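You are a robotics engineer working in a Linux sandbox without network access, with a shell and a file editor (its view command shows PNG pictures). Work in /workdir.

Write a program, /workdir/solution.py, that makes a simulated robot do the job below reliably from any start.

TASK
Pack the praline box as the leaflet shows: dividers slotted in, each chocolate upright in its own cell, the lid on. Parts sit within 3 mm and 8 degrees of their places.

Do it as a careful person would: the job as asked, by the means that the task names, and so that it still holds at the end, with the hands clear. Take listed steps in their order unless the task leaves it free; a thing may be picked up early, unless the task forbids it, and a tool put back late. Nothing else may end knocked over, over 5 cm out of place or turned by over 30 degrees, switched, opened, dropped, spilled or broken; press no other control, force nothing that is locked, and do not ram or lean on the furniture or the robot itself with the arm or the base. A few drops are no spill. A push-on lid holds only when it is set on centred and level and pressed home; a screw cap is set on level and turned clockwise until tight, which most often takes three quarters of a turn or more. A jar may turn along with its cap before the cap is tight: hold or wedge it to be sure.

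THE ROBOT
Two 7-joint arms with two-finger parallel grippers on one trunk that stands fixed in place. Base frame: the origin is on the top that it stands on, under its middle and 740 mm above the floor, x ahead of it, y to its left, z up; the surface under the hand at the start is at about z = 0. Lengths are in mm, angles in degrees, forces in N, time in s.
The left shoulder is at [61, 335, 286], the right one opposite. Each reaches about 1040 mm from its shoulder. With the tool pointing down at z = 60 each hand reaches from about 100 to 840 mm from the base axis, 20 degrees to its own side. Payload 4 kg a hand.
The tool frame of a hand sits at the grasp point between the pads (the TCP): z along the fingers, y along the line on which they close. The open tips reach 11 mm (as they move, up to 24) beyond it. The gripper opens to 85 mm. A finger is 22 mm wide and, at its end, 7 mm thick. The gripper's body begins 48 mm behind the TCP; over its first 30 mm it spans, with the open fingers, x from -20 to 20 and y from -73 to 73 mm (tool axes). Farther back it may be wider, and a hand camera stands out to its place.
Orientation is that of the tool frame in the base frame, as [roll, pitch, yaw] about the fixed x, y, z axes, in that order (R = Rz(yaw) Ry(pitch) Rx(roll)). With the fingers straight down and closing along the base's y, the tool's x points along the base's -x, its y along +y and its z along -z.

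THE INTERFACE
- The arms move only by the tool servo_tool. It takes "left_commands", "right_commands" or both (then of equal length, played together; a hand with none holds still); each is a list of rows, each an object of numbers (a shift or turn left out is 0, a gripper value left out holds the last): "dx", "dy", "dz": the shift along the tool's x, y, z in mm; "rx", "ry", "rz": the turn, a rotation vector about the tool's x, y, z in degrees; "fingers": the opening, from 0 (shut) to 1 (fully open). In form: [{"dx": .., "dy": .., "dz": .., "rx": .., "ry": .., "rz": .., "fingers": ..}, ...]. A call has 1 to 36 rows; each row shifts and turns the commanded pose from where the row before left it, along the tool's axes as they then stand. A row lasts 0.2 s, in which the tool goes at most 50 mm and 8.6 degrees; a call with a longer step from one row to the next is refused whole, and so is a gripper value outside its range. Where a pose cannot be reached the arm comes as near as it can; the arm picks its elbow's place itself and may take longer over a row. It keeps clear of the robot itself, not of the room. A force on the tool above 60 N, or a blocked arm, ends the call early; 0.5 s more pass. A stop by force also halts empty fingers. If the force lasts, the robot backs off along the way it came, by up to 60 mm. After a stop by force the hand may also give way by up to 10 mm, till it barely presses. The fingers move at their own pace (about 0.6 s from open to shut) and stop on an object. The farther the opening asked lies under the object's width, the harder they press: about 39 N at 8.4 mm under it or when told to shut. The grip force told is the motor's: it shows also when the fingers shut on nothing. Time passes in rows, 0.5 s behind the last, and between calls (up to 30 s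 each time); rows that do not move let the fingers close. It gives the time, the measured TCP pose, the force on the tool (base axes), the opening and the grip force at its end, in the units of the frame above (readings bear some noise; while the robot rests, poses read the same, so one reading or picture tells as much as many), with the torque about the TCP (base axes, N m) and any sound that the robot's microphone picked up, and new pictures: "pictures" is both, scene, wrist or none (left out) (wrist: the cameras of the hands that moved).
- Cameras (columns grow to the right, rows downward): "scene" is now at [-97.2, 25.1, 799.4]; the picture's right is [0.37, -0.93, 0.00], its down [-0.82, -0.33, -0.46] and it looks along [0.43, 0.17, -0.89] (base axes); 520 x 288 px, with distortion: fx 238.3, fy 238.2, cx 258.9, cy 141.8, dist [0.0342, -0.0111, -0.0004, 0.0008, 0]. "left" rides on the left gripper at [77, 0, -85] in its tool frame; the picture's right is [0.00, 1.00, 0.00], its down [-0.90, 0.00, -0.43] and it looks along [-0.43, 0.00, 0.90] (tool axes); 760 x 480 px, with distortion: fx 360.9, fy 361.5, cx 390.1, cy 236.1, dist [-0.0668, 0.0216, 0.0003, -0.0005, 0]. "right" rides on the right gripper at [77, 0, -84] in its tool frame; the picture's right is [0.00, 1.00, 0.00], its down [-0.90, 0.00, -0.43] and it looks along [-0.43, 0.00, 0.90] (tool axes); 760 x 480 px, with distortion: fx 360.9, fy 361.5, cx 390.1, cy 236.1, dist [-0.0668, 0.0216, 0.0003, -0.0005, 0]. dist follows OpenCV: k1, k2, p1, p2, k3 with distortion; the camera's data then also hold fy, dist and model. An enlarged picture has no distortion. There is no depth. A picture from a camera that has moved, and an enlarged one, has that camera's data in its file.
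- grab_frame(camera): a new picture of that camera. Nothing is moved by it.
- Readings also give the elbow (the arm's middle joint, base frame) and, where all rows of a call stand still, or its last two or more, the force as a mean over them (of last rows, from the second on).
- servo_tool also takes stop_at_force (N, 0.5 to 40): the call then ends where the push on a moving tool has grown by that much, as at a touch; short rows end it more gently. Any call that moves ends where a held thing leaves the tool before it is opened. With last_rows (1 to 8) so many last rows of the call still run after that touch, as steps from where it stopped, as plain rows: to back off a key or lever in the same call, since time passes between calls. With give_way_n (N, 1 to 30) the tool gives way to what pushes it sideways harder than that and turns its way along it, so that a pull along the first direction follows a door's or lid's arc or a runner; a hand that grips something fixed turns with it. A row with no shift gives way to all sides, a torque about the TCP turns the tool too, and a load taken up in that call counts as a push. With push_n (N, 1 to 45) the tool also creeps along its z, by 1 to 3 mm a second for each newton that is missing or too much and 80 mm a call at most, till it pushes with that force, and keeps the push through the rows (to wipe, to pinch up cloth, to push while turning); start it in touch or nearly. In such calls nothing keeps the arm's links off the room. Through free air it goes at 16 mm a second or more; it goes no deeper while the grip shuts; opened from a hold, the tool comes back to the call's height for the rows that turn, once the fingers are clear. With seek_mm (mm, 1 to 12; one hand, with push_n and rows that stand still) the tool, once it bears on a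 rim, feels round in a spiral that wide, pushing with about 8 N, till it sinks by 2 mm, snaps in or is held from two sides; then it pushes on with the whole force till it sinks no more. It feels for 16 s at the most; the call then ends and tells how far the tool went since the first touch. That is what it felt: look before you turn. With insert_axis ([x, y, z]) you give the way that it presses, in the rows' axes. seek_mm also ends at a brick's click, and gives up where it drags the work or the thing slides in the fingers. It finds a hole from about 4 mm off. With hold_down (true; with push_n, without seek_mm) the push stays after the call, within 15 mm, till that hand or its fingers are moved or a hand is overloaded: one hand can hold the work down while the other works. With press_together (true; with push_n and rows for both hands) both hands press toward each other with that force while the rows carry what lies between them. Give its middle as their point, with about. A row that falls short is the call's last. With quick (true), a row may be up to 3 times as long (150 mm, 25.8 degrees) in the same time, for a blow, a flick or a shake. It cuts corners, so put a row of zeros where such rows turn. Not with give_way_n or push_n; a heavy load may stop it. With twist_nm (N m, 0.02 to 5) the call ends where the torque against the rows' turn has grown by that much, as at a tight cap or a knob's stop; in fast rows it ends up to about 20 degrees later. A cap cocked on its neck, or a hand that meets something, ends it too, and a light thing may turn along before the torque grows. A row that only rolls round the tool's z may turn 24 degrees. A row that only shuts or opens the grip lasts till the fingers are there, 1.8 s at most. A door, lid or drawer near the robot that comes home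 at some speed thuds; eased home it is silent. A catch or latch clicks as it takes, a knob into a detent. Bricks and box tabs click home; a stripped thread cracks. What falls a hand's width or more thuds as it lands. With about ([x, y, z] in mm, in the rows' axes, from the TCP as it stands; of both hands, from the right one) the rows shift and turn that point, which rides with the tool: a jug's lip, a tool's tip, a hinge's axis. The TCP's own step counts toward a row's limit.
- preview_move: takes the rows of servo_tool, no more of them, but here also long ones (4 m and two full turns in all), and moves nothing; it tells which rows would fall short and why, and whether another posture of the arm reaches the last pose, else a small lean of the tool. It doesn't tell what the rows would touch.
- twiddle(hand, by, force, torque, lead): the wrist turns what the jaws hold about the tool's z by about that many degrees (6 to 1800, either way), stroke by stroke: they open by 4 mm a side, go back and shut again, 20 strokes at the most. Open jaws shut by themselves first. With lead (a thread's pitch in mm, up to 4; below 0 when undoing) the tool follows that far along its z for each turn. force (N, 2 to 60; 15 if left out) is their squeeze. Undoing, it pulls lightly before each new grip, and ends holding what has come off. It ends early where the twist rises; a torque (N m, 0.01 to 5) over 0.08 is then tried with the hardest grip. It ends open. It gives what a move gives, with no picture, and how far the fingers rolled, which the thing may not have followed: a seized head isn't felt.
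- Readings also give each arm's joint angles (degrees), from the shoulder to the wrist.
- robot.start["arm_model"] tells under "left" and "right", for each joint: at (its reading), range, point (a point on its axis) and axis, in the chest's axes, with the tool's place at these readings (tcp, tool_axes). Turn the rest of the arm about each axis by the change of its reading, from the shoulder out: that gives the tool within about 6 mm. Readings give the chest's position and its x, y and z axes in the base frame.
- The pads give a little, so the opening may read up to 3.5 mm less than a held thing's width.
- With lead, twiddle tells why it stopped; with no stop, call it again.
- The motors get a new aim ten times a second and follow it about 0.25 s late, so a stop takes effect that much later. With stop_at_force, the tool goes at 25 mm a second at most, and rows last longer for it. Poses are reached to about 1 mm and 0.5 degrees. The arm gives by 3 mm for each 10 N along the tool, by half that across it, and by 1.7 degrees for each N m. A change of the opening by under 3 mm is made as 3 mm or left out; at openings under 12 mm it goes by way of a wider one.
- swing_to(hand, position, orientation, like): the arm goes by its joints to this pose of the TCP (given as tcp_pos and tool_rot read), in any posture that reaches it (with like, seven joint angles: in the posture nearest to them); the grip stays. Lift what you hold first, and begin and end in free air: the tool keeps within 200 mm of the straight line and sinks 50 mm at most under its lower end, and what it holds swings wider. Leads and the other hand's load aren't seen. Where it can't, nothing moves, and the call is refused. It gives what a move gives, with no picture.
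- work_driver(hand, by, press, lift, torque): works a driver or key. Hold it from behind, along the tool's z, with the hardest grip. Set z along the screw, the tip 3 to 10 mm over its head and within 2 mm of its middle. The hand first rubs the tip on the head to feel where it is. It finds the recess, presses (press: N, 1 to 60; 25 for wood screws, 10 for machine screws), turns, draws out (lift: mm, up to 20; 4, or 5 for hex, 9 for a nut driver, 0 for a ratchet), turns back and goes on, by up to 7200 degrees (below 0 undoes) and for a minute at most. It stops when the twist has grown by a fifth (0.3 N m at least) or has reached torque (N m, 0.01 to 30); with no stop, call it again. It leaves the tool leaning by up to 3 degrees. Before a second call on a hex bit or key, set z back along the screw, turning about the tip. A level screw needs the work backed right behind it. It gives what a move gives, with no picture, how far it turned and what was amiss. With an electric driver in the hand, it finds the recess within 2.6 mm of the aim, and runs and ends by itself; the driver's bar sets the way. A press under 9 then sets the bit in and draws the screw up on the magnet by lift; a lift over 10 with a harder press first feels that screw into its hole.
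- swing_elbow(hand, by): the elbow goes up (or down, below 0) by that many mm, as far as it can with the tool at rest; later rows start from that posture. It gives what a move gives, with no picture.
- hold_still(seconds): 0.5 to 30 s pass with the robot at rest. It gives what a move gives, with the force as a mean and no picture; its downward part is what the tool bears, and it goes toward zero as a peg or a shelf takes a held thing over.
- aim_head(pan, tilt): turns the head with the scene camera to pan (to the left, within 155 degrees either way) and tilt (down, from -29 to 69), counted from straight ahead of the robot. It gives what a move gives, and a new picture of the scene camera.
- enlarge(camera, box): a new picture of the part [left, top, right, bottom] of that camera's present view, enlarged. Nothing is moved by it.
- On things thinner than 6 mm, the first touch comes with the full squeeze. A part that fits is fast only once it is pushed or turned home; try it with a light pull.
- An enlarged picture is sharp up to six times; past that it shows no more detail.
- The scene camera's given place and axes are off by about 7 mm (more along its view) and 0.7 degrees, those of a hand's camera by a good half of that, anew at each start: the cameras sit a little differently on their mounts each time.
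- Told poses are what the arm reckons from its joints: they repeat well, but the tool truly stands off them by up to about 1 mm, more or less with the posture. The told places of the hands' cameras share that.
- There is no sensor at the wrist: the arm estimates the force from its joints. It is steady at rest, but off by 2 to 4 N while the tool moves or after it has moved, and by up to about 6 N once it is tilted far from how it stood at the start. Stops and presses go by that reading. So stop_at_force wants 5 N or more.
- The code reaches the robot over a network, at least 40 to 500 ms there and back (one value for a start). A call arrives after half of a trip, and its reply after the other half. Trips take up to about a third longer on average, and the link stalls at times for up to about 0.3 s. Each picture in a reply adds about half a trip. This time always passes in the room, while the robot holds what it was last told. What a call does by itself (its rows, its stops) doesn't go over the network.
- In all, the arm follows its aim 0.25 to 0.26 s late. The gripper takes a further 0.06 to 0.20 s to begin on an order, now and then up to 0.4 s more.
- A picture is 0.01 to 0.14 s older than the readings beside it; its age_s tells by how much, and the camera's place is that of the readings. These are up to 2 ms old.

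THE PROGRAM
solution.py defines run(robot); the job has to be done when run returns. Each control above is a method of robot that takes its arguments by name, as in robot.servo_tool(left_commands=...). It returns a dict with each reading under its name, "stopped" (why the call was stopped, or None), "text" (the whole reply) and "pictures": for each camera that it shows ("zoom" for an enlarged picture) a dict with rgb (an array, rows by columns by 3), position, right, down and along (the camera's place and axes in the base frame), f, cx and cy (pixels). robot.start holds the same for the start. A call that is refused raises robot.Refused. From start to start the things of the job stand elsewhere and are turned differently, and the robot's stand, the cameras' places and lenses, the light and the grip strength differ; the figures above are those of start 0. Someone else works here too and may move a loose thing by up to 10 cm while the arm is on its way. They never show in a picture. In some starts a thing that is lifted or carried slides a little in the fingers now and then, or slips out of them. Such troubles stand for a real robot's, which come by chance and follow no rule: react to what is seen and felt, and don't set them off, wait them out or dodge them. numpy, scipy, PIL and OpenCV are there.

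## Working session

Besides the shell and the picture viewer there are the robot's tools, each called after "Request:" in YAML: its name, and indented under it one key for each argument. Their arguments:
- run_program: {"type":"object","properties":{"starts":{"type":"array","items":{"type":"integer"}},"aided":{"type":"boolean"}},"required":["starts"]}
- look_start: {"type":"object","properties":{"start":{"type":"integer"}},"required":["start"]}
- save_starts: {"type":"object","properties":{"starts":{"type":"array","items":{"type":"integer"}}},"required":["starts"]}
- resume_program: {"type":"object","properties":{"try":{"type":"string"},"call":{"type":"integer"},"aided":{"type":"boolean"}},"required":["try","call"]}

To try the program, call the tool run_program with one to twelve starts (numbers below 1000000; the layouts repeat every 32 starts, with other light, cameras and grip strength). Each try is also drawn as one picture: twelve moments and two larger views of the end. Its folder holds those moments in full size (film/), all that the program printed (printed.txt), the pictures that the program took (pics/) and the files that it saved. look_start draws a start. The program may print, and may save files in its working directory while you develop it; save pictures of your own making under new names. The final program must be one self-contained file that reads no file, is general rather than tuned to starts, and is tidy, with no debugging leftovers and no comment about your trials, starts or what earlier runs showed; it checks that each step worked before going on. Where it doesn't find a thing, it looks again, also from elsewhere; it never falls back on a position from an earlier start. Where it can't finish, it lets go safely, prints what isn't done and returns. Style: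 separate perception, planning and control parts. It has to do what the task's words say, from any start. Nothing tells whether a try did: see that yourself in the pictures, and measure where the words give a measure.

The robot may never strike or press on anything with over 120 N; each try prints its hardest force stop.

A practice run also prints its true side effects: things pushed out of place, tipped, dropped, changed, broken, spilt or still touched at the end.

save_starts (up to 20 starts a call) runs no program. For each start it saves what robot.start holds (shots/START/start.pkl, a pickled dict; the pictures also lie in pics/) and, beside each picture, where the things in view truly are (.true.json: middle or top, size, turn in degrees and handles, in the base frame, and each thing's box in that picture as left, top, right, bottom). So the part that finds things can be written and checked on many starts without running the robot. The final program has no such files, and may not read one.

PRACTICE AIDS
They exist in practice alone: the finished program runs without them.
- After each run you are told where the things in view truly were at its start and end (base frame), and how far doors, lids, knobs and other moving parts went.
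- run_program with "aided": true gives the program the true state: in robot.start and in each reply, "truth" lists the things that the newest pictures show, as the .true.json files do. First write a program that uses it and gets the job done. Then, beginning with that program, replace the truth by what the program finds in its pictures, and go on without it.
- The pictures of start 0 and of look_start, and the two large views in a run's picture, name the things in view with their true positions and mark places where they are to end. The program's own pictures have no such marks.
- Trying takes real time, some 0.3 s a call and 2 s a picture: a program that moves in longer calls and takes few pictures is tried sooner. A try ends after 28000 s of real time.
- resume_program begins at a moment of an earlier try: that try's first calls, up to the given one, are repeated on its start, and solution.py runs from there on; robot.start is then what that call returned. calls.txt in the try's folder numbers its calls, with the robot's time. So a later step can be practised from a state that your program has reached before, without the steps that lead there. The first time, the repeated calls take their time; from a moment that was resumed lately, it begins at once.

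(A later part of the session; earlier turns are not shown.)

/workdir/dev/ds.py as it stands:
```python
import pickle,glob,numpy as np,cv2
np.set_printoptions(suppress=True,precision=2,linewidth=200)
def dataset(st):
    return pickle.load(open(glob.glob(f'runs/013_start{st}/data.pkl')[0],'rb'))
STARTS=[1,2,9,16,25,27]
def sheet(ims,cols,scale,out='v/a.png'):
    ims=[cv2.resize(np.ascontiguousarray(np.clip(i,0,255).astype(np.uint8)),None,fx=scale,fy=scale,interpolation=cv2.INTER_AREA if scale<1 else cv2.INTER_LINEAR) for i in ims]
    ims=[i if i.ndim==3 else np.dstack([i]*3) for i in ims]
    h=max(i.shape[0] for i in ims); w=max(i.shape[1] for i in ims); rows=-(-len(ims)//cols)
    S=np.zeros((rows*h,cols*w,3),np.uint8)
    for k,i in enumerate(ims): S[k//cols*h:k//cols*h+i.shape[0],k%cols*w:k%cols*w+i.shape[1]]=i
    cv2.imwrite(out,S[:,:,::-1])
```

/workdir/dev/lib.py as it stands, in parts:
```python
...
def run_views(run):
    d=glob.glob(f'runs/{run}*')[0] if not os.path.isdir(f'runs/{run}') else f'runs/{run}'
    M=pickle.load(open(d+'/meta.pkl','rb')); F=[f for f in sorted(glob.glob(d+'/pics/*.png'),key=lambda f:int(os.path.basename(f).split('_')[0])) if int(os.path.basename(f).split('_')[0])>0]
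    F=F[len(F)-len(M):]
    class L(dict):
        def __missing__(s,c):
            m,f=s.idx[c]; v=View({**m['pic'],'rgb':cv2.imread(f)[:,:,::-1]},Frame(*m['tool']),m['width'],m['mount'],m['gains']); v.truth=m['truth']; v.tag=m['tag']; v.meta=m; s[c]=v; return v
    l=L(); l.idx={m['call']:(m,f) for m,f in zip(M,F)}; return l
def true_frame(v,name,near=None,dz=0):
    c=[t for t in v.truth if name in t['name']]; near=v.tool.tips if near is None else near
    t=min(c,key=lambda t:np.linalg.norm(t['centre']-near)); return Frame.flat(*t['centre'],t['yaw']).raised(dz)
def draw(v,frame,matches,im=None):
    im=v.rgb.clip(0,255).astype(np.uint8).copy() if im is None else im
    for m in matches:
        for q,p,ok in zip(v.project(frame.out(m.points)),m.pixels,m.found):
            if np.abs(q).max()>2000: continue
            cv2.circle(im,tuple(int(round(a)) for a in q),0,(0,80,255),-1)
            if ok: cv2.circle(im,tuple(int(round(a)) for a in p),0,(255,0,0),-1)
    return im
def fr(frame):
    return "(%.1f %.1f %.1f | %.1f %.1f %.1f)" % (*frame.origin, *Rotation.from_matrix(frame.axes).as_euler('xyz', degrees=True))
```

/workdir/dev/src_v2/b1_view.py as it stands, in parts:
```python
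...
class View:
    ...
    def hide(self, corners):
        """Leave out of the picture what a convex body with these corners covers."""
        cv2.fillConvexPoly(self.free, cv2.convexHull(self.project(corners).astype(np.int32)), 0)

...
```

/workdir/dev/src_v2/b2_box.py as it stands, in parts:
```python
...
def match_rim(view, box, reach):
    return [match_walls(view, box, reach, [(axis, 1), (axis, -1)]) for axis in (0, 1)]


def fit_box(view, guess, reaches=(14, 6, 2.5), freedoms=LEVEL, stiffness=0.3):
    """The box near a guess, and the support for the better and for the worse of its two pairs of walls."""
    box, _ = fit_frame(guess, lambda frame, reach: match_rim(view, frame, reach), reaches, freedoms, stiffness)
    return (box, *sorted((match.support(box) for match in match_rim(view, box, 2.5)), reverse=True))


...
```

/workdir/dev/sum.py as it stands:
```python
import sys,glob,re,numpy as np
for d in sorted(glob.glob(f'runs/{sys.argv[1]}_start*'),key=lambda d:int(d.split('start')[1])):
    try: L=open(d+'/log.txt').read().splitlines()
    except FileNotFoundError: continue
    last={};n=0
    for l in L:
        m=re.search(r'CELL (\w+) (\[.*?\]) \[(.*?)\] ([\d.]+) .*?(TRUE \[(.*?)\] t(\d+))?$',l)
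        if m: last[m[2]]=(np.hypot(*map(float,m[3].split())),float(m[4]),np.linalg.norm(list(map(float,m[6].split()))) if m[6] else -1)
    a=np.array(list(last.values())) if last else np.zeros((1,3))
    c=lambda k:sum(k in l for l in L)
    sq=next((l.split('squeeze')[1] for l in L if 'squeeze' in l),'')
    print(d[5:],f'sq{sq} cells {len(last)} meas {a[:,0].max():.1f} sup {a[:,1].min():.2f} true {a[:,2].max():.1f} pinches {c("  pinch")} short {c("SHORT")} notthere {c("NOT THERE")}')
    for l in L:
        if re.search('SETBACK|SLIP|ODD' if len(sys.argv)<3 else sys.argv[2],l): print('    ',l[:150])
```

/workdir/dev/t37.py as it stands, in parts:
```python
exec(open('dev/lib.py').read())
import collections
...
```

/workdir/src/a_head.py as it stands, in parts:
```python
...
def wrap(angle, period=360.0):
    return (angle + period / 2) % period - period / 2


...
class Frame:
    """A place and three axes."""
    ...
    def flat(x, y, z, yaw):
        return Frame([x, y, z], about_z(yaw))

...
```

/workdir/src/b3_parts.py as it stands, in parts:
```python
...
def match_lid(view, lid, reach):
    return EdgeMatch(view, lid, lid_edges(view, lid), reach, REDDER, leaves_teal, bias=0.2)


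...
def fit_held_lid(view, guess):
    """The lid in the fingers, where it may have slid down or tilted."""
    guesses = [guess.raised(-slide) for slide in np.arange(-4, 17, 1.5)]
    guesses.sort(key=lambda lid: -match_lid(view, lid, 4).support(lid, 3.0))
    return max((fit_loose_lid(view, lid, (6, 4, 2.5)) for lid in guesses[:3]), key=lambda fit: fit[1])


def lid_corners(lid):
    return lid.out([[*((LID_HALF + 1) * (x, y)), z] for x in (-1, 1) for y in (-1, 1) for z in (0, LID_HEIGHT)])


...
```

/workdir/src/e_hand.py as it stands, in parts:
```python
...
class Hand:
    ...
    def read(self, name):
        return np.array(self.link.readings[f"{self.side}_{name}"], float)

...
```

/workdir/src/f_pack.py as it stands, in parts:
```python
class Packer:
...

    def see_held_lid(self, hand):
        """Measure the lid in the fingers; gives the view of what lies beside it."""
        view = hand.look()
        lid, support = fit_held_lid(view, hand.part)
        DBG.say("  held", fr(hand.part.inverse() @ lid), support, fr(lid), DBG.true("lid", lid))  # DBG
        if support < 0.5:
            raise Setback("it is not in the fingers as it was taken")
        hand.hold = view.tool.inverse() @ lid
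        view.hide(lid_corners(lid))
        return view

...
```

Request:
run_program:
  starts: [138,140,147,159,128,129,130,131,144,145,146,148]
  aided: true

```text
start 138: the program ran to its end; ended at 348 s after 172 calls; force stops 0; side effects: none; picture: runs/026_start138/film.png
truly, at the start (base frame, mm): long divider strip middle [163.0, 325.0, 22.0], turned -102.0 degrees; long divider strip middle [196.0, 319.0, 22.0], turned -102.0 degrees; short divider strip middle [228.0, 312.0, 22.0], turned -102.0 degrees; short divider strip middle [260.0, 306.0, 22.0], turned -102.0 degrees; ribboned lid middle [361.0, 285.0, 38.0], turned -102.0 degrees; cherry bonbon middle [279.0, -285.0, 16.0], turned -82.0 degrees; pistachio praline middle [303.0, -443.0, 16.0], turned -42.0 degrees; white truffle middle [291.0, -364.0, 16.0], turned -2.0 degrees; hazelnut praline middle [370.0, -352.0, 16.0], turned 38.0 degrees; foil bonbon middle [382.0, -432.0, 16.0], turned 78.0 degrees; hazelnut praline middle [358.0, -273.0, 16.0], turned 118.0 degrees; white truffle middle [222.0, -375.0, 16.0], turned 158.0 degrees; pistachio praline middle [233.0, -454.0, 16.0], turned -162.0 degrees; cherry bonbon middle [210.0, -295.0, 16.0], turned -122.0 degrees; praline leaflet middle [603.0, -101.0, 133.0], turned -92.0 degrees; praline tray middle [311.0, -361.0, 6.0], turned -82.0 degrees
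truly, at the end (base frame, mm): long divider strip middle [163.0, 325.0, 22.0], turned -102.0 degrees; long divider strip middle [347.0, -16.0, 31.0], turned 90.0 degrees; short divider strip middle [228.0, 312.0, 22.0], turned -102.0 degrees; short divider strip middle [260.0, 306.0, 22.0], turned -102.0 degrees; ribboned lid middle [361.0, 285.0, 38.0], turned -102.0 degrees; cherry bonbon middle [279.0, -285.0, 16.0], turned -82.0 degrees; pistachio praline middle [303.0, -443.0, 16.0], turned -42.0 degrees; white truffle middle [291.0, -364.0, 16.0], turned -2.0 degrees; hazelnut praline middle [370.0, -352.0, 16.0], turned 38.0 degrees; foil bonbon middle [382.0, -432.0, 16.0], turned 78.0 degrees; hazelnut praline middle [358.0, -273.0, 16.0], turned 118.0 degrees; white truffle middle [222.0, -375.0, 16.0], turned 158.0 degrees; pistachio praline middle [233.0, -454.0, 16.0], turned -162.0 degrees; cherry bonbon middle [210.0, -295.0, 16.0], turned -122.0 degrees
long divider: the hand could not get there
long divider: the hand could not get there
long divider: the hand could not get there
long divider: the hand could not get there
long divider: the hand could not get there
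long divider: the hand could not get there
Not done: 3 of the dividers, the pralines, the lid.

start 140: the program ran to its end; ended at 845 s after 455 calls; force stops 0; side effects: none; picture: runs/026_start140/film.png
truly, at the start (base frame, mm): short divider strip middle [225.0, 527.0, 22.0], turned -93.0 degrees; short divider strip middle [257.0, 525.0, 22.0], turned -93.0 degrees; ribboned lid middle [360.0, 519.0, 38.0], turned -93.0 degrees; cherry bonbon middle [231.0, -12.0, 16.0], turned -92.0 degrees; pistachio praline middle [225.0, -171.0, 16.0], turned -52.0 degrees; white truffle middle [228.0, -91.0, 16.0], turned -12.0 degrees; hazelnut praline middle [308.0, -94.0, 16.0], turned 28.0 degrees; foil bonbon middle [305.0, -174.0, 16.0], turned 68.0 degrees; hazelnut praline middle [311.0, -14.0, 16.0], turned 108.0 degrees; white truffle middle [158.0, -89.0, 16.0], turned 148.0 degrees; pistachio praline middle [155.0, -169.0, 16.0], turned -172.0 degrees; cherry bonbon middle [161.0, -9.0, 16.0], turned -132.0 degrees; divider board middle [291.0, 523.0, 10.0], turned -93.0 degrees; praline box middle [325.0, 185.0, 34.0], turned -90.0 degrees; praline leaflet middle [618.0, 121.0, 133.0], turned -92.0 degrees; packing jig middle [325.0, 185.0, 13.0], turned -90.0 degrees
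truly, at the end (base frame, mm): ribboned lid middle [326.0, 183.0, 52.0], turned 90.0 degrees; divider board middle [291.0, 523.0, 10.0], turned -93.0 degrees
white praline: the fingers closed on nothing
The box is packed.

start 147: the program ran to its end; ended at 929 s after 512 calls; force stops 0; side effects: none; picture: runs/026_start147/film.png
truly, at the start (base frame, mm): short divider strip middle [227.0, 473.0, 22.0], turned -78.0 degrees; short divider strip middle [259.0, 480.0, 22.0], turned -78.0 degrees; ribboned lid middle [360.0, 501.0, 38.0], turned -78.0 degrees; cherry bonbon middle [245.0, -20.0, 16.0], turned -87.0 degrees; pistachio praline middle [254.0, -180.0, 16.0], turned -47.0 degrees; white truffle middle [250.0, -100.0, 16.0], turned -7.0 degrees; hazelnut praline middle [329.0, -96.0, 16.0], turned 33.0 degrees; foil bonbon middle [334.0, -175.0, 16.0], turned 73.0 degrees; hazelnut praline middle [325.0, -16.0, 16.0], turned 113.0 degrees; white truffle middle [180.0, -105.0, 16.0], turned 153.0 degrees; pistachio praline middle [184.0, -184.0, 16.0], turned -167.0 degrees; cherry bonbon middle [175.0, -25.0, 16.0], turned -127.0 degrees; divider board middle [293.0, 487.0, 10.0], turned -78.0 degrees; praline leaflet middle [606.0, 129.0, 133.0], turned -88.0 degrees; praline tray middle [269.0, -99.0, 6.0], turned -87.0 degrees; praline box middle [325.0, 185.0, 34.0], turned -90.0 degrees
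truly, at the end (base frame, mm): ribboned lid middle [325.0, 185.0, 52.0], turned -90.0 degrees; divider board middle [292.0, 486.0, 10.0], turned -78.0 degrees
The box is packed.

start 159: the program ran to its end; ended at 1000 s after 704 calls; force stops 0; side effects: none; picture: runs/026_start159/film.png
truly, at the start (base frame, mm): long divider strip middle [152.0, 134.0, 22.0], turned -88.0 degrees; long divider strip middle [185.0, 135.0, 22.0], turned -88.0 degrees; short divider strip middle [218.0, 136.0, 22.0], turned -88.0 degrees; short divider strip middle [251.0, 137.0, 22.0], turned -88.0 degrees; ribboned lid middle [354.0, 140.0, 38.0], turned -88.0 degrees; cherry bonbon middle [204.0, -456.0, 16.0], turned -87.0 degrees; pistachio praline middle [211.0, -616.0, 16.0], turned -47.0 degrees; white truffle middle [208.0, -536.0, 16.0], turned -7.0 degrees; hazelnut praline middle [288.0, -532.0, 16.0], turned 33.0 degrees; foil bonbon middle [291.0, -612.0, 16.0], turned 73.0 degrees; hazelnut praline middle [284.0, -452.0, 16.0], turned 113.0 degrees; white truffle middle [138.0, -539.0, 16.0], turned 153.0 degrees; pistachio praline middle [142.0, -619.0, 16.0], turned -167.0 degrees; cherry bonbon middle [134.0, -460.0, 16.0], turned -127.0 degrees; praline leaflet middle [585.0, -183.0, 133.0], turned -89.0 degrees; praline box middle [325.0, -215.0, 34.0], turned -90.0 degrees
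truly, at the end (base frame, mm): ribboned lid middle [325.0, -215.0, 52.0], turned 90.0 degrees; praline tray middle [228.0, -535.0, 6.0], turned -87.0 degrees; fountain parts board middle [120.0, 940.0, 10.0], turned -90.0 degrees
hazelnut praline: the box is not where it was
hazelnut praline: the box is not where it was
hazelnut praline: the box is not where it was
pistachio praline: the box is not where it was
pistachio praline: the box is not where it was
white praline: the box is not where it was
The box is packed.

start 128: the program ran to its end; ended at 862 s after 490 calls; force stops 0; side effects: none; picture: runs/026_start128/film.png
truly, at the start (base frame, mm): long divider strip middle [185.0, 542.0, 22.0], turned -93.0 degrees; long divider strip middle [218.0, 540.0, 22.0], turned -93.0 degrees; short divider strip middle [251.0, 539.0, 22.0], turned -93.0 degrees; short divider strip middle [284.0, 537.0, 22.0], turned -93.0 degrees; ribboned lid middle [387.0, 532.0, 38.0], turned -93.0 degrees; cherry bonbon middle [219.0, -45.0, 16.0], turned -83.0 degrees; pistachio praline middle [237.0, -203.0, 16.0], turned -43.0 degrees; white truffle middle [228.0, -124.0, 16.0], turned -3.0 degrees; hazelnut praline middle [308.0, -115.0, 16.0], turned 37.0 degrees; foil bonbon middle [317.0, -194.0, 16.0], turned 77.0 degrees; hazelnut praline middle [298.0, -35.0, 16.0], turned 117.0 degrees; white truffle middle [159.0, -132.0, 16.0], turned 157.0 degrees; pistachio praline middle [168.0, -212.0, 16.0], turned -163.0 degrees; cherry bonbon middle [149.0, -53.0, 16.0], turned -123.0 degrees; praline leaflet middle [584.0, 141.0, 133.0], turned -87.0 degrees; praline box middle [325.0, 185.0, 34.0], turned -90.0 degrees
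truly, at the end (base frame, mm): ribboned lid middle [328.0, 183.0, 52.0], turned 90.0 degrees; divider board middle [319.0, 535.0, 10.0], turned -93.0 degrees
The box is packed.

start 129: the program ran to its end; ended at 804 s after 495 calls; force stops 0; side effects: none; picture: runs/026_start129/film.png
truly, at the start (base frame, mm): long divider strip middle [110.0, 625.0, 22.0], turned -110.0 degrees; long divider strip middle [141.0, 613.0, 22.0], turned -110.0 degrees; short divider strip middle [172.0, 602.0, 22.0], turned -110.0 degrees; short divider strip middle [203.0, 591.0, 22.0], turned -110.0 degrees; ribboned lid middle [300.0, 555.0, 38.0], turned -110.0 degrees; cherry bonbon middle [217.0, -15.0, 16.0], turned -77.0 degrees; pistachio praline middle [252.0, -171.0, 16.0], turned -37.0 degrees; white truffle middle [234.0, -93.0, 16.0], turned 3.0 degrees; hazelnut praline middle [312.0, -75.0, 16.0], turned 43.0 degrees; foil bonbon middle [330.0, -153.0, 16.0], turned 83.0 degrees; hazelnut praline middle [295.0, 3.0, 16.0], turned 123.0 degrees; white truffle middle [166.0, -108.0, 16.0], turned 163.0 degrees; pistachio praline middle [184.0, -186.0, 16.0], turned -157.0 degrees; cherry bonbon middle [148.0, -30.0, 16.0], turned -117.0 degrees; praline leaflet middle [550.0, 238.0, 133.0], turned -91.0 degrees; praline box middle [275.0, 235.0, 34.0], turned -90.0 degrees
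truly, at the end (base frame, mm): ribboned lid middle [274.0, 233.0, 52.0], turned 90.0 degrees; divider board middle [236.0, 579.0, 10.0], turned -110.0 degrees; mould cup board middle [295.0, -920.0, 10.0], turned -90.0 degrees
The box is packed.

start 130: the program ran to its end; ended at 874 s after 572 calls; force stops 0; side effects: none; picture: runs/026_start130/film.png
truly, at the start (base frame, mm): long divider strip middle [136.0, 88.0, 22.0], turned -89.0 degrees; long divider strip middle [169.0, 89.0, 22.0], turned -89.0 degrees; short divider strip middle [202.0, 89.0, 22.0], turned -89.0 degrees; short divider strip middle [235.0, 90.0, 22.0], turned -89.0 degrees; ribboned lid middle [338.0, 92.0, 38.0], turned -89.0 degrees; cherry bonbon middle [318.0, -471.0, 16.0], turned -96.0 degrees; pistachio praline middle [300.0, -630.0, 16.0], turned -56.0 degrees; white truffle middle [309.0, -550.0, 16.0], turned -16.0 degrees; hazelnut praline middle [389.0, -559.0, 16.0], turned 24.0 degrees; foil bonbon middle [380.0, -638.0, 16.0], turned 64.0 degrees; hazelnut praline middle [398.0, -479.0, 16.0], turned 104.0 degrees; white truffle middle [240.0, -542.0, 16.0], turned 144.0 degrees; pistachio praline middle [231.0, -622.0, 16.0], turned -176.0 degrees; cherry bonbon middle [249.0, -463.0, 16.0], turned -136.0 degrees; praline leaflet middle [619.0, -178.0, 133.0], turned -92.0 degrees; praline tray middle [329.0, -552.0, 6.0], turned -96.0 degrees
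truly, at the end (base frame, mm): ribboned lid middle [326.0, -214.0, 52.0], turned 90.0 degrees; praline tray middle [329.0, -552.0, 6.0], turned -96.0 degrees; fountain parts board middle [120.0, 940.0, 10.0], turned -90.0 degrees
The box is packed.

start 131: the program ran to its end; ended at 1443 s after 692 calls; force stops 0; side effects: none; picture: runs/026_start131/film.png
truly, at the start (base frame, mm): long divider strip middle [91.0, 624.0, 22.0], turned -109.0 degrees; long divider strip middle [123.0, 613.0, 22.0], turned -109.0 degrees; short divider strip middle [154.0, 603.0, 22.0], turned -109.0 degrees; short divider strip middle [185.0, 592.0, 22.0], turned -109.0 degrees; ribboned lid middle [283.0, 559.0, 38.0], turned -109.0 degrees; cherry bonbon middle [200.0, -31.0, 16.0], turned -87.0 degrees; pistachio praline middle [210.0, -191.0, 16.0], turned -47.0 degrees; white truffle middle [205.0, -111.0, 16.0], turned -7.0 degrees; hazelnut praline middle [285.0, -106.0, 16.0], turned 33.0 degrees; foil bonbon middle [289.0, -186.0, 16.0], turned 73.0 degrees; hazelnut praline middle [280.0, -26.0, 16.0], turned 113.0 degrees; white truffle middle [135.0, -115.0, 16.0], turned 153.0 degrees; pistachio praline middle [140.0, -195.0, 16.0], turned -167.0 degrees; cherry bonbon middle [130.0, -35.0, 16.0], turned -127.0 degrees; praline leaflet middle [529.0, 225.0, 133.0], turned -86.0 degrees; divider board middle [217.0, 581.0, 10.0], turned -109.0 degrees
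truly, at the end (base frame, mm): long divider strip middle [299.0, 234.0, 31.0], turned 90.0 degrees; long divider strip middle [254.0, 235.0, 31.0], turned 90.0 degrees; short divider strip middle [276.0, 258.0, 31.0], turned -180.0 degrees; short divider strip middle [276.0, 211.0, 31.0], turned 180.0 degrees; ribboned lid middle [293.0, 566.0, 38.0], turned -110.0 degrees; cherry bonbon middle [321.0, 186.0, 34.0], turned 105.0 degrees; pistachio praline middle [232.0, 235.0, 34.0], turned -57.0 degrees; white truffle middle [321.0, 283.0, 34.0], turned -53.0 degrees; hazelnut praline middle [277.0, 187.0, 34.0], turned -103.0 degrees; foil bonbon middle [276.0, 234.0, 34.0], turned 60.0 degrees; hazelnut praline middle [276.0, 284.0, 34.0], turned 152.0 degrees; white truffle middle [232.0, 186.0, 34.0], turned 114.0 degrees; pistachio praline middle [322.0, 235.0, 34.0], turned 153.0 degrees; cherry bonbon middle [232.0, 283.0, 34.0], turned -147.0 degrees; divider board middle [218.0, 581.0, 10.0], turned -109.0 degrees; mould cup board middle [295.0, -920.0, 10.0], turned -90.0 degrees
lid: the box is not where it was
lid: the box is not where it was
lid: the box is not where it was
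lid: the box is not where it was
lid: the box is not where it was
lid: the box is not where it was
Not done: the lid.

start 144: the program ran to its end; ended at 1019 s after 541 calls; force stops 0; side effects: none; picture: runs/026_start144/film.png
truly, at the start (base frame, mm): long divider strip middle [130.0, 85.0, 22.0], turned -79.0 degrees; long divider strip middle [162.0, 91.0, 22.0], turned -79.0 degrees; short divider strip middle [195.0, 98.0, 22.0], turned -79.0 degrees; short divider strip middle [227.0, 104.0, 22.0], turned -79.0 degrees; ribboned lid middle [328.0, 125.0, 38.0], turned -79.0 degrees; cherry bonbon middle [298.0, -481.0, 16.0], turned -84.0 degrees; pistachio praline middle [315.0, -640.0, 16.0], turned -44.0 degrees; white truffle middle [306.0, -561.0, 16.0], turned -4.0 degrees; hazelnut praline middle [386.0, -552.0, 16.0], turned 36.0 degrees; foil bonbon middle [394.0, -631.0, 16.0], turned 76.0 degrees; hazelnut praline middle [377.0, -472.0, 16.0], turned 116.0 degrees; white truffle middle [237.0, -568.0, 16.0], turned 156.0 degrees; cherry bonbon middle [228.0, -489.0, 16.0], turned -124.0 degrees; praline leaflet middle [563.0, -147.0, 133.0], turned -92.0 degrees; praline tray middle [326.0, -558.0, 6.0], turned -84.0 degrees; praline box middle [325.0, -215.0, 34.0], turned -90.0 degrees
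truly, at the end (base frame, mm): ribboned lid middle [326.0, -216.0, 52.0], turned 90.0 degrees; praline tray middle [326.0, -558.0, 6.0], turned -84.0 degrees
pistachio praline: the box is not where it was
The box is packed.

start 145: the program ran to its end; ended at 990 s after 589 calls; force stops 0; side effects: none; picture: runs/026_start145/film.png
truly, at the start (base frame, mm): long divider strip middle [222.0, 478.0, 22.0], turned -80.0 degrees; short divider strip middle [255.0, 483.0, 22.0], turned -80.0 degrees; short divider strip middle [287.0, 489.0, 22.0], turned -80.0 degrees; ribboned lid middle [389.0, 506.0, 38.0], turned -80.0 degrees; cherry bonbon middle [195.0, -48.0, 16.0], turned -92.0 degrees; pistachio praline middle [190.0, -208.0, 16.0], turned -52.0 degrees; white truffle middle [192.0, -128.0, 16.0], turned -12.0 degrees; hazelnut praline middle [272.0, -130.0, 16.0], turned 28.0 degrees; foil bonbon middle [270.0, -210.0, 16.0], turned 68.0 degrees; hazelnut praline middle [275.0, -50.0, 16.0], turned 108.0 degrees; white truffle middle [122.0, -126.0, 16.0], turned 148.0 degrees; pistachio praline middle [120.0, -206.0, 16.0], turned -172.0 degrees; cherry bonbon middle [125.0, -46.0, 16.0], turned -132.0 degrees; divider board middle [321.0, 494.0, 10.0], turned -80.0 degrees; praline leaflet middle [609.0, 197.0, 133.0], turned -92.0 degrees; praline box middle [325.0, 185.0, 34.0], turned -90.0 degrees
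truly, at the end (base frame, mm): ribboned lid middle [325.0, 186.0, 52.0], turned -90.0 degrees; divider board middle [320.0, 494.0, 10.0], turned -80.0 degrees
long divider: the fingers met something
long divider: it slipped out of the fingers
The box is packed.

start 146: the program ran to its end; ended at 629 s after 423 calls; force stops 0; side effects: none; picture: runs/026_start146/film.png
truly, at the start (base frame, mm): long divider strip middle [202.0, 351.0, 22.0], turned -90.0 degrees; long divider strip middle [235.0, 351.0, 22.0], turned -90.0 degrees; short divider strip middle [268.0, 351.0, 22.0], turned -90.0 degrees; short divider strip middle [301.0, 351.0, 22.0], turned -90.0 degrees; ribboned lid middle [404.0, 352.0, 38.0], turned -90.0 degrees; cherry bonbon middle [327.0, -193.0, 16.0], turned -104.0 degrees; pistachio praline middle [288.0, -348.0, 16.0], turned -64.0 degrees; white truffle middle [308.0, -271.0, 16.0], turned -24.0 degrees; hazelnut praline middle [385.0, -290.0, 16.0], turned 16.0 degrees; foil bonbon middle [366.0, -368.0, 16.0], turned 56.0 degrees; hazelnut praline middle [405.0, -213.0, 16.0], turned 96.0 degrees; white truffle middle [240.0, -253.0, 16.0], turned 136.0 degrees; pistachio praline middle [220.0, -331.0, 16.0], turned 176.0 degrees; cherry bonbon middle [259.0, -176.0, 16.0], turned -144.0 degrees; praline leaflet middle [629.0, 35.0, 133.0], turned -90.0 degrees; praline box middle [325.0, 35.0, 34.0], turned -90.0 degrees
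truly, at the end (base frame, mm): ribboned lid middle [325.0, 35.0, 52.0], turned 90.0 degrees
lid: it is not in the fingers as it was taken
The box is packed.

start 148: the program ran to its end; ended at 848 s after 510 calls; force stops 0; side effects: none; picture: runs/026_start148/film.png
truly, at the start (base frame, mm): long divider strip middle [63.0, 607.0, 22.0], turned -107.0 degrees; long divider strip middle [95.0, 598.0, 22.0], turned -107.0 degrees; ribboned lid middle [256.0, 548.0, 38.0], turned -107.0 degrees; cherry bonbon middle [282.0, -23.0, 16.0], turned -102.0 degrees; pistachio praline middle [250.0, -179.0, 16.0], turned -62.0 degrees; white truffle middle [266.0, -101.0, 16.0], turned -22.0 degrees; hazelnut praline middle [344.0, -117.0, 16.0], turned 18.0 degrees; foil bonbon middle [328.0, -196.0, 16.0], turned 58.0 degrees; hazelnut praline middle [361.0, -39.0, 16.0], turned 98.0 degrees; white truffle middle [198.0, -87.0, 16.0], turned 138.0 degrees; pistachio praline middle [181.0, -165.0, 16.0], turned 178.0 degrees; cherry bonbon middle [214.0, -8.0, 16.0], turned -142.0 degrees; praline box middle [275.0, 235.0, 34.0], turned -90.0 degrees; praline leaflet middle [579.0, 235.0, 133.0], turned -90.0 degrees; packing jig middle [275.0, 235.0, 13.0], turned -90.0 degrees; praline tray middle [286.0, -105.0, 6.0], turned -102.0 degrees
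truly, at the end (base frame, mm): long divider strip middle [298.0, 235.0, 31.0], turned 90.0 degrees; long divider strip middle [253.0, 234.0, 31.0], turned 90.0 degrees; short divider strip middle [276.0, 258.0, 31.0], turned -180.0 degrees; short divider strip middle [275.0, 210.0, 31.0], turned -180.0 degrees; ribboned lid middle [260.0, 545.0, 38.0], turned -108.0 degrees; cherry bonbon middle [320.0, 185.0, 34.0], turned -65.0 degrees; pistachio praline middle [319.0, 235.0, 34.0], turned 91.0 degrees; white truffle middle [319.0, 283.0, 34.0], turned 93.0 degrees; hazelnut praline middle [276.0, 187.0, 34.0], turned 57.0 degrees; foil bonbon middle [275.0, 233.0, 34.0], turned 33.0 degrees; hazelnut praline middle [276.0, 282.0, 34.0], turned -6.0 degrees; white truffle middle [231.0, 185.0, 34.0], turned 116.0 degrees; pistachio praline middle [231.0, 234.0, 34.0], turned 117.0 degrees; cherry bonbon middle [231.0, 282.0, 34.0], turned -95.0 degrees; divider board middle [190.0, 568.0, 10.0], turned -107.0 degrees; mould cup board middle [295.0, -920.0, 10.0], turned -90.0 degrees
lid: it is not in the fingers as it was taken
lid: the box is not where it was
lid: the box is not where it was
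lid: the box is not where it was
lid: the box is not where it was
lid: the box is not where it was
Not done: the lid.
```

```bash
cd /workdir; python3 dev/sum.py 026 'SETBACK|SLIP|ODD|END lid|strays|plan stray' | cut -c1-170; grep -n -A12 'plan long' runs/026_start138/log.txt | sed -n 14,40p | cut -c1-220
```

```text
026_start128 sq 35.0 34.2 cells 9 meas 1.7 sup 0.42 true 2.2 pinches 13 short 0 notthere 0
     [489 856] END lid (0.7 -0.5 -0.0 | 0.0 0.0 0.1) 0.98 TRUE 328 183 52 y90 t0 TRUE 327 183 34 y-90 t0
026_start129 sq 19.1 19.6 cells 9 meas 1.8 sup 0.50 true 2.0 pinches 12 short 0 notthere 0
     [492 795] END lid (-0.6 -0.6 -0.1 | 0.0 0.0 -0.3) 1.0 TRUE 274 233 52 y90 t0 TRUE 275 233 34 y-90 t0
026_start130 sq 21.0 21.2 cells 9 meas 1.5 sup 0.79 true 2.0 pinches 18 short 1 notthere 1
     [570 866] END lid (0.1 -0.3 -0.1 | 0.0 0.0 -0.2) 1.0 TRUE 326 -214 52 y90 t0 TRUE 326 -214 34 y-90 t0
026_start131 sq 28.9 24.8 cells 9 meas 1.5 sup 0.60 true 1.6 pinches 21 short 0 notthere 0
     [598 1198] SETBACK lid the box is not where it was
     [608 1223] END lid (-0.8 0.8 -12.4 | 0.0 0.0 0.2) 0.55 TRUE 285 559 38 y-109 t0 TRUE 276 235 34 y-90 t0
     [616 1243] SETBACK lid the box is not where it was
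     [625 1267] END lid (-0.9 0.9 -12.5 | 0.0 0.0 0.2) 0.55 TRUE 286 561 38 y-109 t0 TRUE 276 235 34 y-90 t0
     [632 1286] SETBACK lid the box is not where it was
     [642 1312] END lid (-0.9 0.7 -12.6 | 0.0 0.0 0.2) 0.55 TRUE 288 563 38 y-109 t0 TRUE 276 235 34 y-90 t0
     [650 1334] SETBACK lid the box is not where it was
     [660 1358] END lid (-0.9 0.7 -12.5 | 0.0 0.0 0.2) 0.55 TRUE 290 563 38 y-109 t0 TRUE 276 235 34 y-90 t0
     [667 1376] SETBACK lid the box is not where it was
     [676 1401] END lid (-0.9 0.7 -12.7 | 0.0 0.0 0.2) 0.55 TRUE 292 564 38 y-110 t0 TRUE 276 235 34 y-90 t0
     [683 1419] SETBACK lid the box is not where it was
026_start138 sq 22.2 24.0 cells 0 meas 0.0 sup 0.00 true 0.0 pinches 0 short 24 notthere 0
     [74 152] SETBACK long divider the hand could not get there
     [91 187] SETBACK long divider the hand could not get there
     [107 222] SETBACK long divider the hand could not get there
     [123 256] SETBACK long divider the hand could not get there
     [139 290] SETBACK long divider the hand could not get there
     [155 324] SETBACK long divider the hand could not get there
026_start140 sq 23.8 24.6 cells 9 meas 1.3 sup 0.90 true 1.2 pinches 9 short 0 notthere 0
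     [223 438] SETBACK white praline the fingers closed on nothing
     [454 838] END lid (0.2 -0.2 -0.1 | 0.0 0.0 -0.1) 0.94 TRUE 326 183 52 y90 t0 TRUE 326 183 34 y-90 t0
026_start144 sq 22.0 19.5 cells 9 meas 1.3 sup 0.81 true 1.4 pinches 10 short 0 notthere 0
     [271 525] SETBACK pistachio praline the box is not where it was
     [540 1011] END lid (-0.3 0.1 0.1 | 0.0 0.0 0.0) 1.0 TRUE 326 -216 52 y90 t0 TRUE 327 -216 34 y-90 t0
026_start145 sq 21.0 21.0 cells 9 meas 1.5 sup 0.62 true 1.7 pinches 10 short 0 notthere 1
     [46 89] SETBACK long divider the fingers met something
     [79 144] SLIP [295.36 309.46  85.49] 0.0 20.0 stopped in row 7 (right hand): the held thing left the tool; the commanded pose is now the measured one 
     [79 144] SETBACK long divider it slipped out of the fingers
     [105 186] strays [295.36 309.46  25.  ] (254.6 382.7 19.1 | -0.0 1.0 96.1) TRUE 255 382 29 y-83 t1
     [105 186] plan stray right 0.25 [ 0.    0.   11.65] 15.0
     [149 269] strays [295.36 309.46  25.  ]
     [166 299] strays [324.78 185.55  25.  ]
     [183 336] strays [189.17 472.74  25.  ] (221.2 478.8 13.3 | 0.0 0.5 -80.2)
     [587 982] END lid (-0.8 -0.6 0.0 | 0.0 0.0 -0.2) 1.0 TRUE 325 186 52 y-90 t0 TRUE 326 186 34 y-90 t0
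026_start146 sq 32.4 32.0 cells 9 meas 1.5 sup 0.77 true 3.0 pinches 7 short 0 notthere 0
     [394 580] SETBACK lid it is not in the fingers as it was taken
     [403 597] END lid (-0.5 -0.2 -12.0 | 0.0 0.0 -0.1) 0.48 TRUE 404 353 38 y-90 t0 TRUE 325 35 34 y-90 t0
     [421 622] END lid (-0.4 -0.2 -0.2 | 0.0 0.0 0.0) 1.0 TRUE 325 35 52 y90 t0 TRUE 325 35 34 y-90 t0
026_start147 sq 32.7 32.7 cells 9 meas 1.5 sup 0.50 true 2.1 pinches 14 short 0 notthere 0
     [511 923] END lid (0.9 -0.0 0.1 | 0.0 0.0 0.1) 1.0 TRUE 325 185 52 y-90 t0 TRUE 326 185 34 y-90 t0
026_start148 sq 25.6 27.7 cells 9 meas 1.1 sup 0.56 true 1.1 pinches 6 short 0 notthere 0
     [414 648] SETBACK lid it is not in the fingers as it was taken
     [423 667] END lid (-0.3 0.3 -12.8 | 0.0 0.0 0.2) 0.48 TRUE 254 548 38 y-107 t0 TRUE 275 234 34 y-90 t0
     [430 682] SETBACK lid the box is not where it was
     [439 702] END lid (-0.1 0.2 -12.7 | 0.0 0.0 0.2) 0.48 TRUE 255 547 38 y-107 t0 TRUE 275 234 34 y-90 t0
     [449 721] SETBACK lid the box is not where it was
     [458 740] END lid (-0.2 0.1 -12.7 | 0.0 0.0 0.1) 0.47 TRUE 257 547 38 y-108 t0 TRUE 275 234 34 y-90 t0
     [465 754] SETBACK lid the box is not where it was
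     [476 777] END lid (-0.0 0.2 -12.7 | 0.0 0.0 0.1) 0.48 TRUE 259 547 38 y-108 t0 TRUE 275 234 34 y-90 t0
     [485 794] SETBACK lid the box is not where it was
     [494 813] END lid (-0.2 0.1 -12.7 | 0.0 0.0 0.1) 0.48 TRUE 258 546 38 y-108 t0 TRUE 275 234 34 y-90 t0
     [502 831] SETBACK lid the box is not where it was
026_start159 sq 21.7 19.1 cells 9 meas 1.3 sup 0.44 true 1.6 pinches 15 short 0 notthere 0
     [219 326] SETBACK hazelnut praline the box is not where it was
     [253 371] SETBACK hazelnut praline the box is not where it was
     [286 416] SETBACK hazelnut praline the box is not where it was
     [346 501] SETBACK pistachio praline the box is not where it was
     [366 523] SETBACK pistachio praline the box is not where it was
     [428 610] SETBACK white praline the box is not where it was
     [703 993] END lid (-0.5 -0.3 -0.0 | 0.0 0.0 -0.3) 1.0 TRUE 325 -215 52 y90 t0 TRUE 326 -214 34 y-90 t0
--
23:[68 140] plan long right 2.17 [-42.     0.    13.45] 77.51 25.0 -90.0
24-[70 142]   box (-0.2 -0.4 0.0 | 0.0 0.0 0.0) 0.99 0.98 TRUE 325 -16 34 y-90 t0
25-[71 148] lag right [18.02  5.4 ] ['right hand out of reach, approached as far as the arm can']
26-[72 149] SHORT right [18.2   5.46] None [ 67.5  41.7 -22.7  96.7  47.7  26.1 -49.9] [ 82.69  38.93   0.    98.24   7.07  18.06 -11.42]
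27-[73 150] lag right [63.76  0.1 ] ['right hand out of reach, approached as far as the arm can']
28-[74 152] SHORT right [64.06  0.  ] None [ 63.9  37.8 -28.6  93.6  42.3  33.7 -43.6] [ 82.04  29.33   0.    89.41   7.12  36.91 -14.73]
29-[74 152] SETBACK long divider the hand could not get there
30-[77 155] lag right [121.17  52.88] ['right hand out of reach, approached as far as the arm can']
31-[78 156] SHORT right [121.17  52.88] None [ 63.9  37.8 -28.6  93.6  42.3  33.7 -43.6] [ 63.81  28.69   0.    83.31 -22.49  58.97  71.23]
32-[79 157] lag right [64.06  0.  ] ['right hand out of reach, approached as far as the arm can']
33-[80 158] SHORT right [64.06  0.  ] None [ 63.9  37.8 -28.6  93.6  42.3  33.7 -43.6] [ 82.02  29.36   0.    89.36   7.1   36.93 -14.7 ]
34:[83 166] plan long right 3.08 [-42.     0.    13.45] 78.53 25.0 -90.0
35-[84 174] lag right [2.08 0.51] []
36-[86 175]   box (-1.0 -1.0 0.0 | 0.0 0.0 -0.1) 1.0 0.98 TRUE 325 -16 34 y-90 t0
37-[88 184] lag right [15.82  4.89] ['right hand out of reach, approached as far as the arm can']
38-[89 185] SHORT right [15.92  4.99] None [ 65.8  42.2 -24.5  96.6  49.1  25.6 -48.9] [81.98 39.27  0.   97.46  4.64 18.37 -7.54]
39-[90 186] lag right [65.39  0.1 ] ['right hand out of reach, approached as far as the arm can']
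40-[91 187] SHORT right [65.89  0.  ] None [ 62.3  38.5 -30.3  93.7  43.7  33.  -42.7] [ 81.41  29.46   0.    89.39   5.55  36.17 -11.65]
41-[91 187] SETBACK long divider the hand could not get there
42-[94 191] lag right [121.17  51.34] ['right hand out of reach, approached as far as the arm can']
43-[95 192] SHORT right [121.28  51.34] None [ 62.2  38.3 -30.5  93.6  43.5  33.2 -42.5] [ 63.82  29.06   0.    82.68 -22.42  59.18  71.02]
44-[96 193] lag right [64.09  0.  ] ['right hand out of reach, approached as far as the arm can']
45-[97 194] SHORT right [64.09  0.  ] None [ 62.2  38.3 -30.5  93.6  43.5  33.2 -42.5] [ 81.42  29.5    0.    89.33   5.55  36.2  -11.65]
46:[100 202] plan long right 4.1 [-42.     0.    13.45] 78.46 25.0 -90.0
47-[102 209]   box (0.1 0.0 0.0 | 0.0 0.0 0.0) 1.0 1.0 TRUE 325 -16 34 y-90 t0
48-[104 218] lag right [16.85  5.16] ['right hand out of reach, approached as far as the arm can']
```

```bash
cd /workdir && for s in 131 148 146; do grep -A7 'plan lid' runs/026_start$s/log.txt | head -9 | cut -c1-200; done; grep -B12 'SETBACK' runs/026_start159/log.txt | head -16 | cut -c1-200;  grep -B7 'SETBACK' runs/026_start144/log.txt | cut -c1-200
```

```text
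[589 1179] plan lid left 0.57 [ 0.    0.   24.35] -19.1 -15.0 180.0
[592 1183]   part (283.1 559.9 20.1 | 0.0 0.0 -18.7) TRUE 283 559 38 y-109 t0
[595 1190]   grip 15.9 36.2 (-0.0 6.3 47.2 | 180.0 15.2 90.2) [-0.2 -0.2  0.1]
[598 1198]   held (-0.5 -1.4 0.4 | 0.0 0.0 0.1) 0.63 (242.9 251.1 65.8 | -0.1 -0.0 -180.0) TRUE 242 250 83 y90 t0
[598 1198]   box (0.2 -0.0 0.0 | 0.0 0.0 -0.5) 0.2 0.0 TRUE 276 235 34 y-90 t0
[598 1198] SETBACK lid the box is not where it was
[599 1205] lag left [1.84 0.51] []
[606 1222] lag left [2.21 0.64] []
--
[403 630] plan lid left 0.57 [ 0.    0.   24.35] -17.21 -15.0 180.0
[405 633] lag left [1.83 0.44] []
[407 634]   part (256.3 546.1 20.0 | 0.0 0.0 -17.2) TRUE 256 548 38 y-107 t0
[408 636] lag left [1.8  0.24] []
[411 640]   grip 15.8 36.0 (-1.7 6.3 46.3 | -179.6 14.9 89.8) [-0.2  0.7  1.4]
[414 648]   held (-3.4 1.1 -4.5 | -0.0 0.0 0.1) 0.49 (243.6 247.0 61.9 | 0.5 0.1 -179.8) TRUE 242 247 79 y90 t1
[414 648] SETBACK lid it is not in the fingers as it was taken
[419 661] lag left [1.51 0.36] []
--
[387 568] plan lid left 0.02 [ 0.    0.   22.46] -179.39 5.0 0.0
[389 571]   part (404.0 351.7 19.9 | 0.0 0.0 -179.6) TRUE 404 352 38 y-90 t0
[392 576]   grip 15.8 40.1 (0.1 -2.2 45.6 | -180.0 -5.0 90.1) [ 0.8 -2.   0.9]
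[394 580]   held (0.1 0.3 0.5 | -0.0 0.0 -0.0) 0.47 (289.6 49.2 65.9 | 0.3 0.0 180.0) TRUE 290 50 83 y-90 t0
[394 580] SETBACK lid it is not in the fingers as it was taken
[401 596] lag left [1.83 0.24] []
[403 597] END lid (-0.5 -0.2 -12.0 | 0.0 0.0 -0.1) 0.48 TRUE 404 353 38 y-90 t0 TRUE 325 35 34 y-90 t0
[403 597] plan lid left 0.02 [ 0.    0.   22.46] 0.38 5.0 0.0
[405 600]   part (404.1 352.1 20.1 | 0.0 0.0 0.4) TRUE 404 353 38 y-90 t0
[191 288]   over 28.0 16.0 (326.8 -164.0 64.1 | 0.4 0.0 42.2) TRUE 326 -164 76 y135 t0
[192 291]   down False (-0.3 -0.3 11.4 | -0.1 -0.1 -0.0) 28.0 [ 0.9 -0.9  1.3]
[196 296]   box (-0.3 -0.1 0.0 | 0.0 0.0 -0.0) 0.7 0.59 TRUE 326 -214 34 y-90 t0
[196 296] CELL hazelnut [0. 1.] [-0.64  2.58] 0.94 hazelnut right 120.0 14.0 TRUE [-1.   2.6  0. ] t0
[196 296] plan hazelnut right 0.41 [0.   0.   8.91] -30.0 -10.0 42.0
[198 299]   box (0.0 -0.6 0.0 | 0.0 0.0 -0.0) 0.97 0.55 TRUE 326 -214 34 y-90 t0
[200 302]   part (285.2 -451.8 4.0 | 0.0 0.0 -30.0) TRUE 284 -452 16 y113 t0
[203 307]   grip 28.0 16.0 (5.0 -0.1 31.8 | 179.8 9.8 0.1) [0.1 0.6 2.1]
[205 310]   box (0.1 -0.7 0.0 | 0.0 0.0 -0.1) 0.42 0.42 TRUE 326 -214 34 y-90 t0
[209 314]   box (0.1 -0.8 0.0 | 0.0 0.0 -0.1) 0.43 0.42 TRUE 326 -214 34 y-90 t0
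[213 319]   box (0.1 -0.7 0.0 | 0.0 0.0 -0.0) 0.42 0.42 TRUE 326 -214 34 y-90 t0
[217 323]   box (0.0 -0.7 0.0 | 0.0 0.0 -0.1) 0.43 0.43 TRUE 326 -214 34 y-90 t0
[219 326] SETBACK hazelnut praline the box is not where it was
[225 336] plan hazelnut right 0.41 [0.   0.   8.91] -30.0 -10.0 42.0
[228 341]   box (-0.2 0.2 0.0 | 0.0 0.0 0.0) 1.0 0.41 TRUE 326 -214 34 y-90 t0
[232 345]   box (-0.1 0.2 0.0 | 0.0 0.0 -0.0) 1.0 0.61 TRUE 326 -214 34 y-90 t0
[249 486]   box (0.2 0.6 0.0 | 0.0 0.0 0.1) 0.98 0.93 TRUE 326 -216 34 y-90 t0
[251 490]   part (243.2 -649.1 4.0 | 0.0 0.0 0.0) TRUE 245 -648 16 y-164 t0
[254 496]   grip 27.2 15.3 (4.4 -0.5 31.5 | 180.0 10.1 0.2) [-1.2  0.7  0.8]
[256 500]   box (0.1 -0.1 0.0 | 0.0 0.0 0.1) 0.42 0.33 TRUE 326 -216 34 y-90 t0
[260 508]   box (-0.0 -0.0 0.0 | 0.0 0.0 0.0) 0.42 0.32 TRUE 326 -216 34 y-90 t0
[264 514]   box (0.1 0.0 0.0 | 0.0 0.0 0.0) 0.39 0.3 TRUE 326 -216 34 y-90 t0
[269 522]   box (0.2 -0.1 0.0 | 0.0 0.0 0.0) 0.44 0.32 TRUE 326 -216 34 y-90 t0
[271 525] SETBACK pistachio praline the box is not where it was
```

```bash
cd /workdir && cat > dev/t38.py <<'E'
exec(open('dev/lib.py').read())
import sys
ims=[]
for a in sys.argv[1:]:
    r,c=a.split(':'); V=run_views(r.replace('.','_start')); v=V[int(c)]
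    b=true_frame(v,'praline box'); box=Frame.flat(*b.origin[:2],0,wrap(b.yaw+90,180)); im=None
    if v.tag=='see_held_lid':
        l=true_frame(v,'ribboned lid',dz=-18); lid=Frame.flat(*l.origin,l.yaw+90); lid,s=fit_held_lid(v,lid); print('lid',s,fr(lid))
        im=draw(v,lid,[match_lid(v,lid,2.5)]); v.hide(lid_corners(lid))
    box,g,w=fit_box(v,box); print(a,g,w)
    im=draw(v,box,match_rim(v,box,2.5),im); im[v.free==0]=im[v.free==0]*0.8; ims.append(im)
sheet(ims,2,1)
E
python3 dev/t38.py 026.131:598 026.146:394 026.159:205 026.144:256
```

```text
lid 0.6571428571428571 (242.9 251.1 65.7 | 0.0 0.0 -180.0)
026.131:598 0.2027027027027027 0.0
lid 0.5 (289.6 49.2 66.1 | 0.0 0.0 -0.1)
026.146:394 1.0 1.0
026.159:205 0.4222222222222222 0.4166666666666667
026.144:256 0.4230769230769231 0.3333333333333333
```

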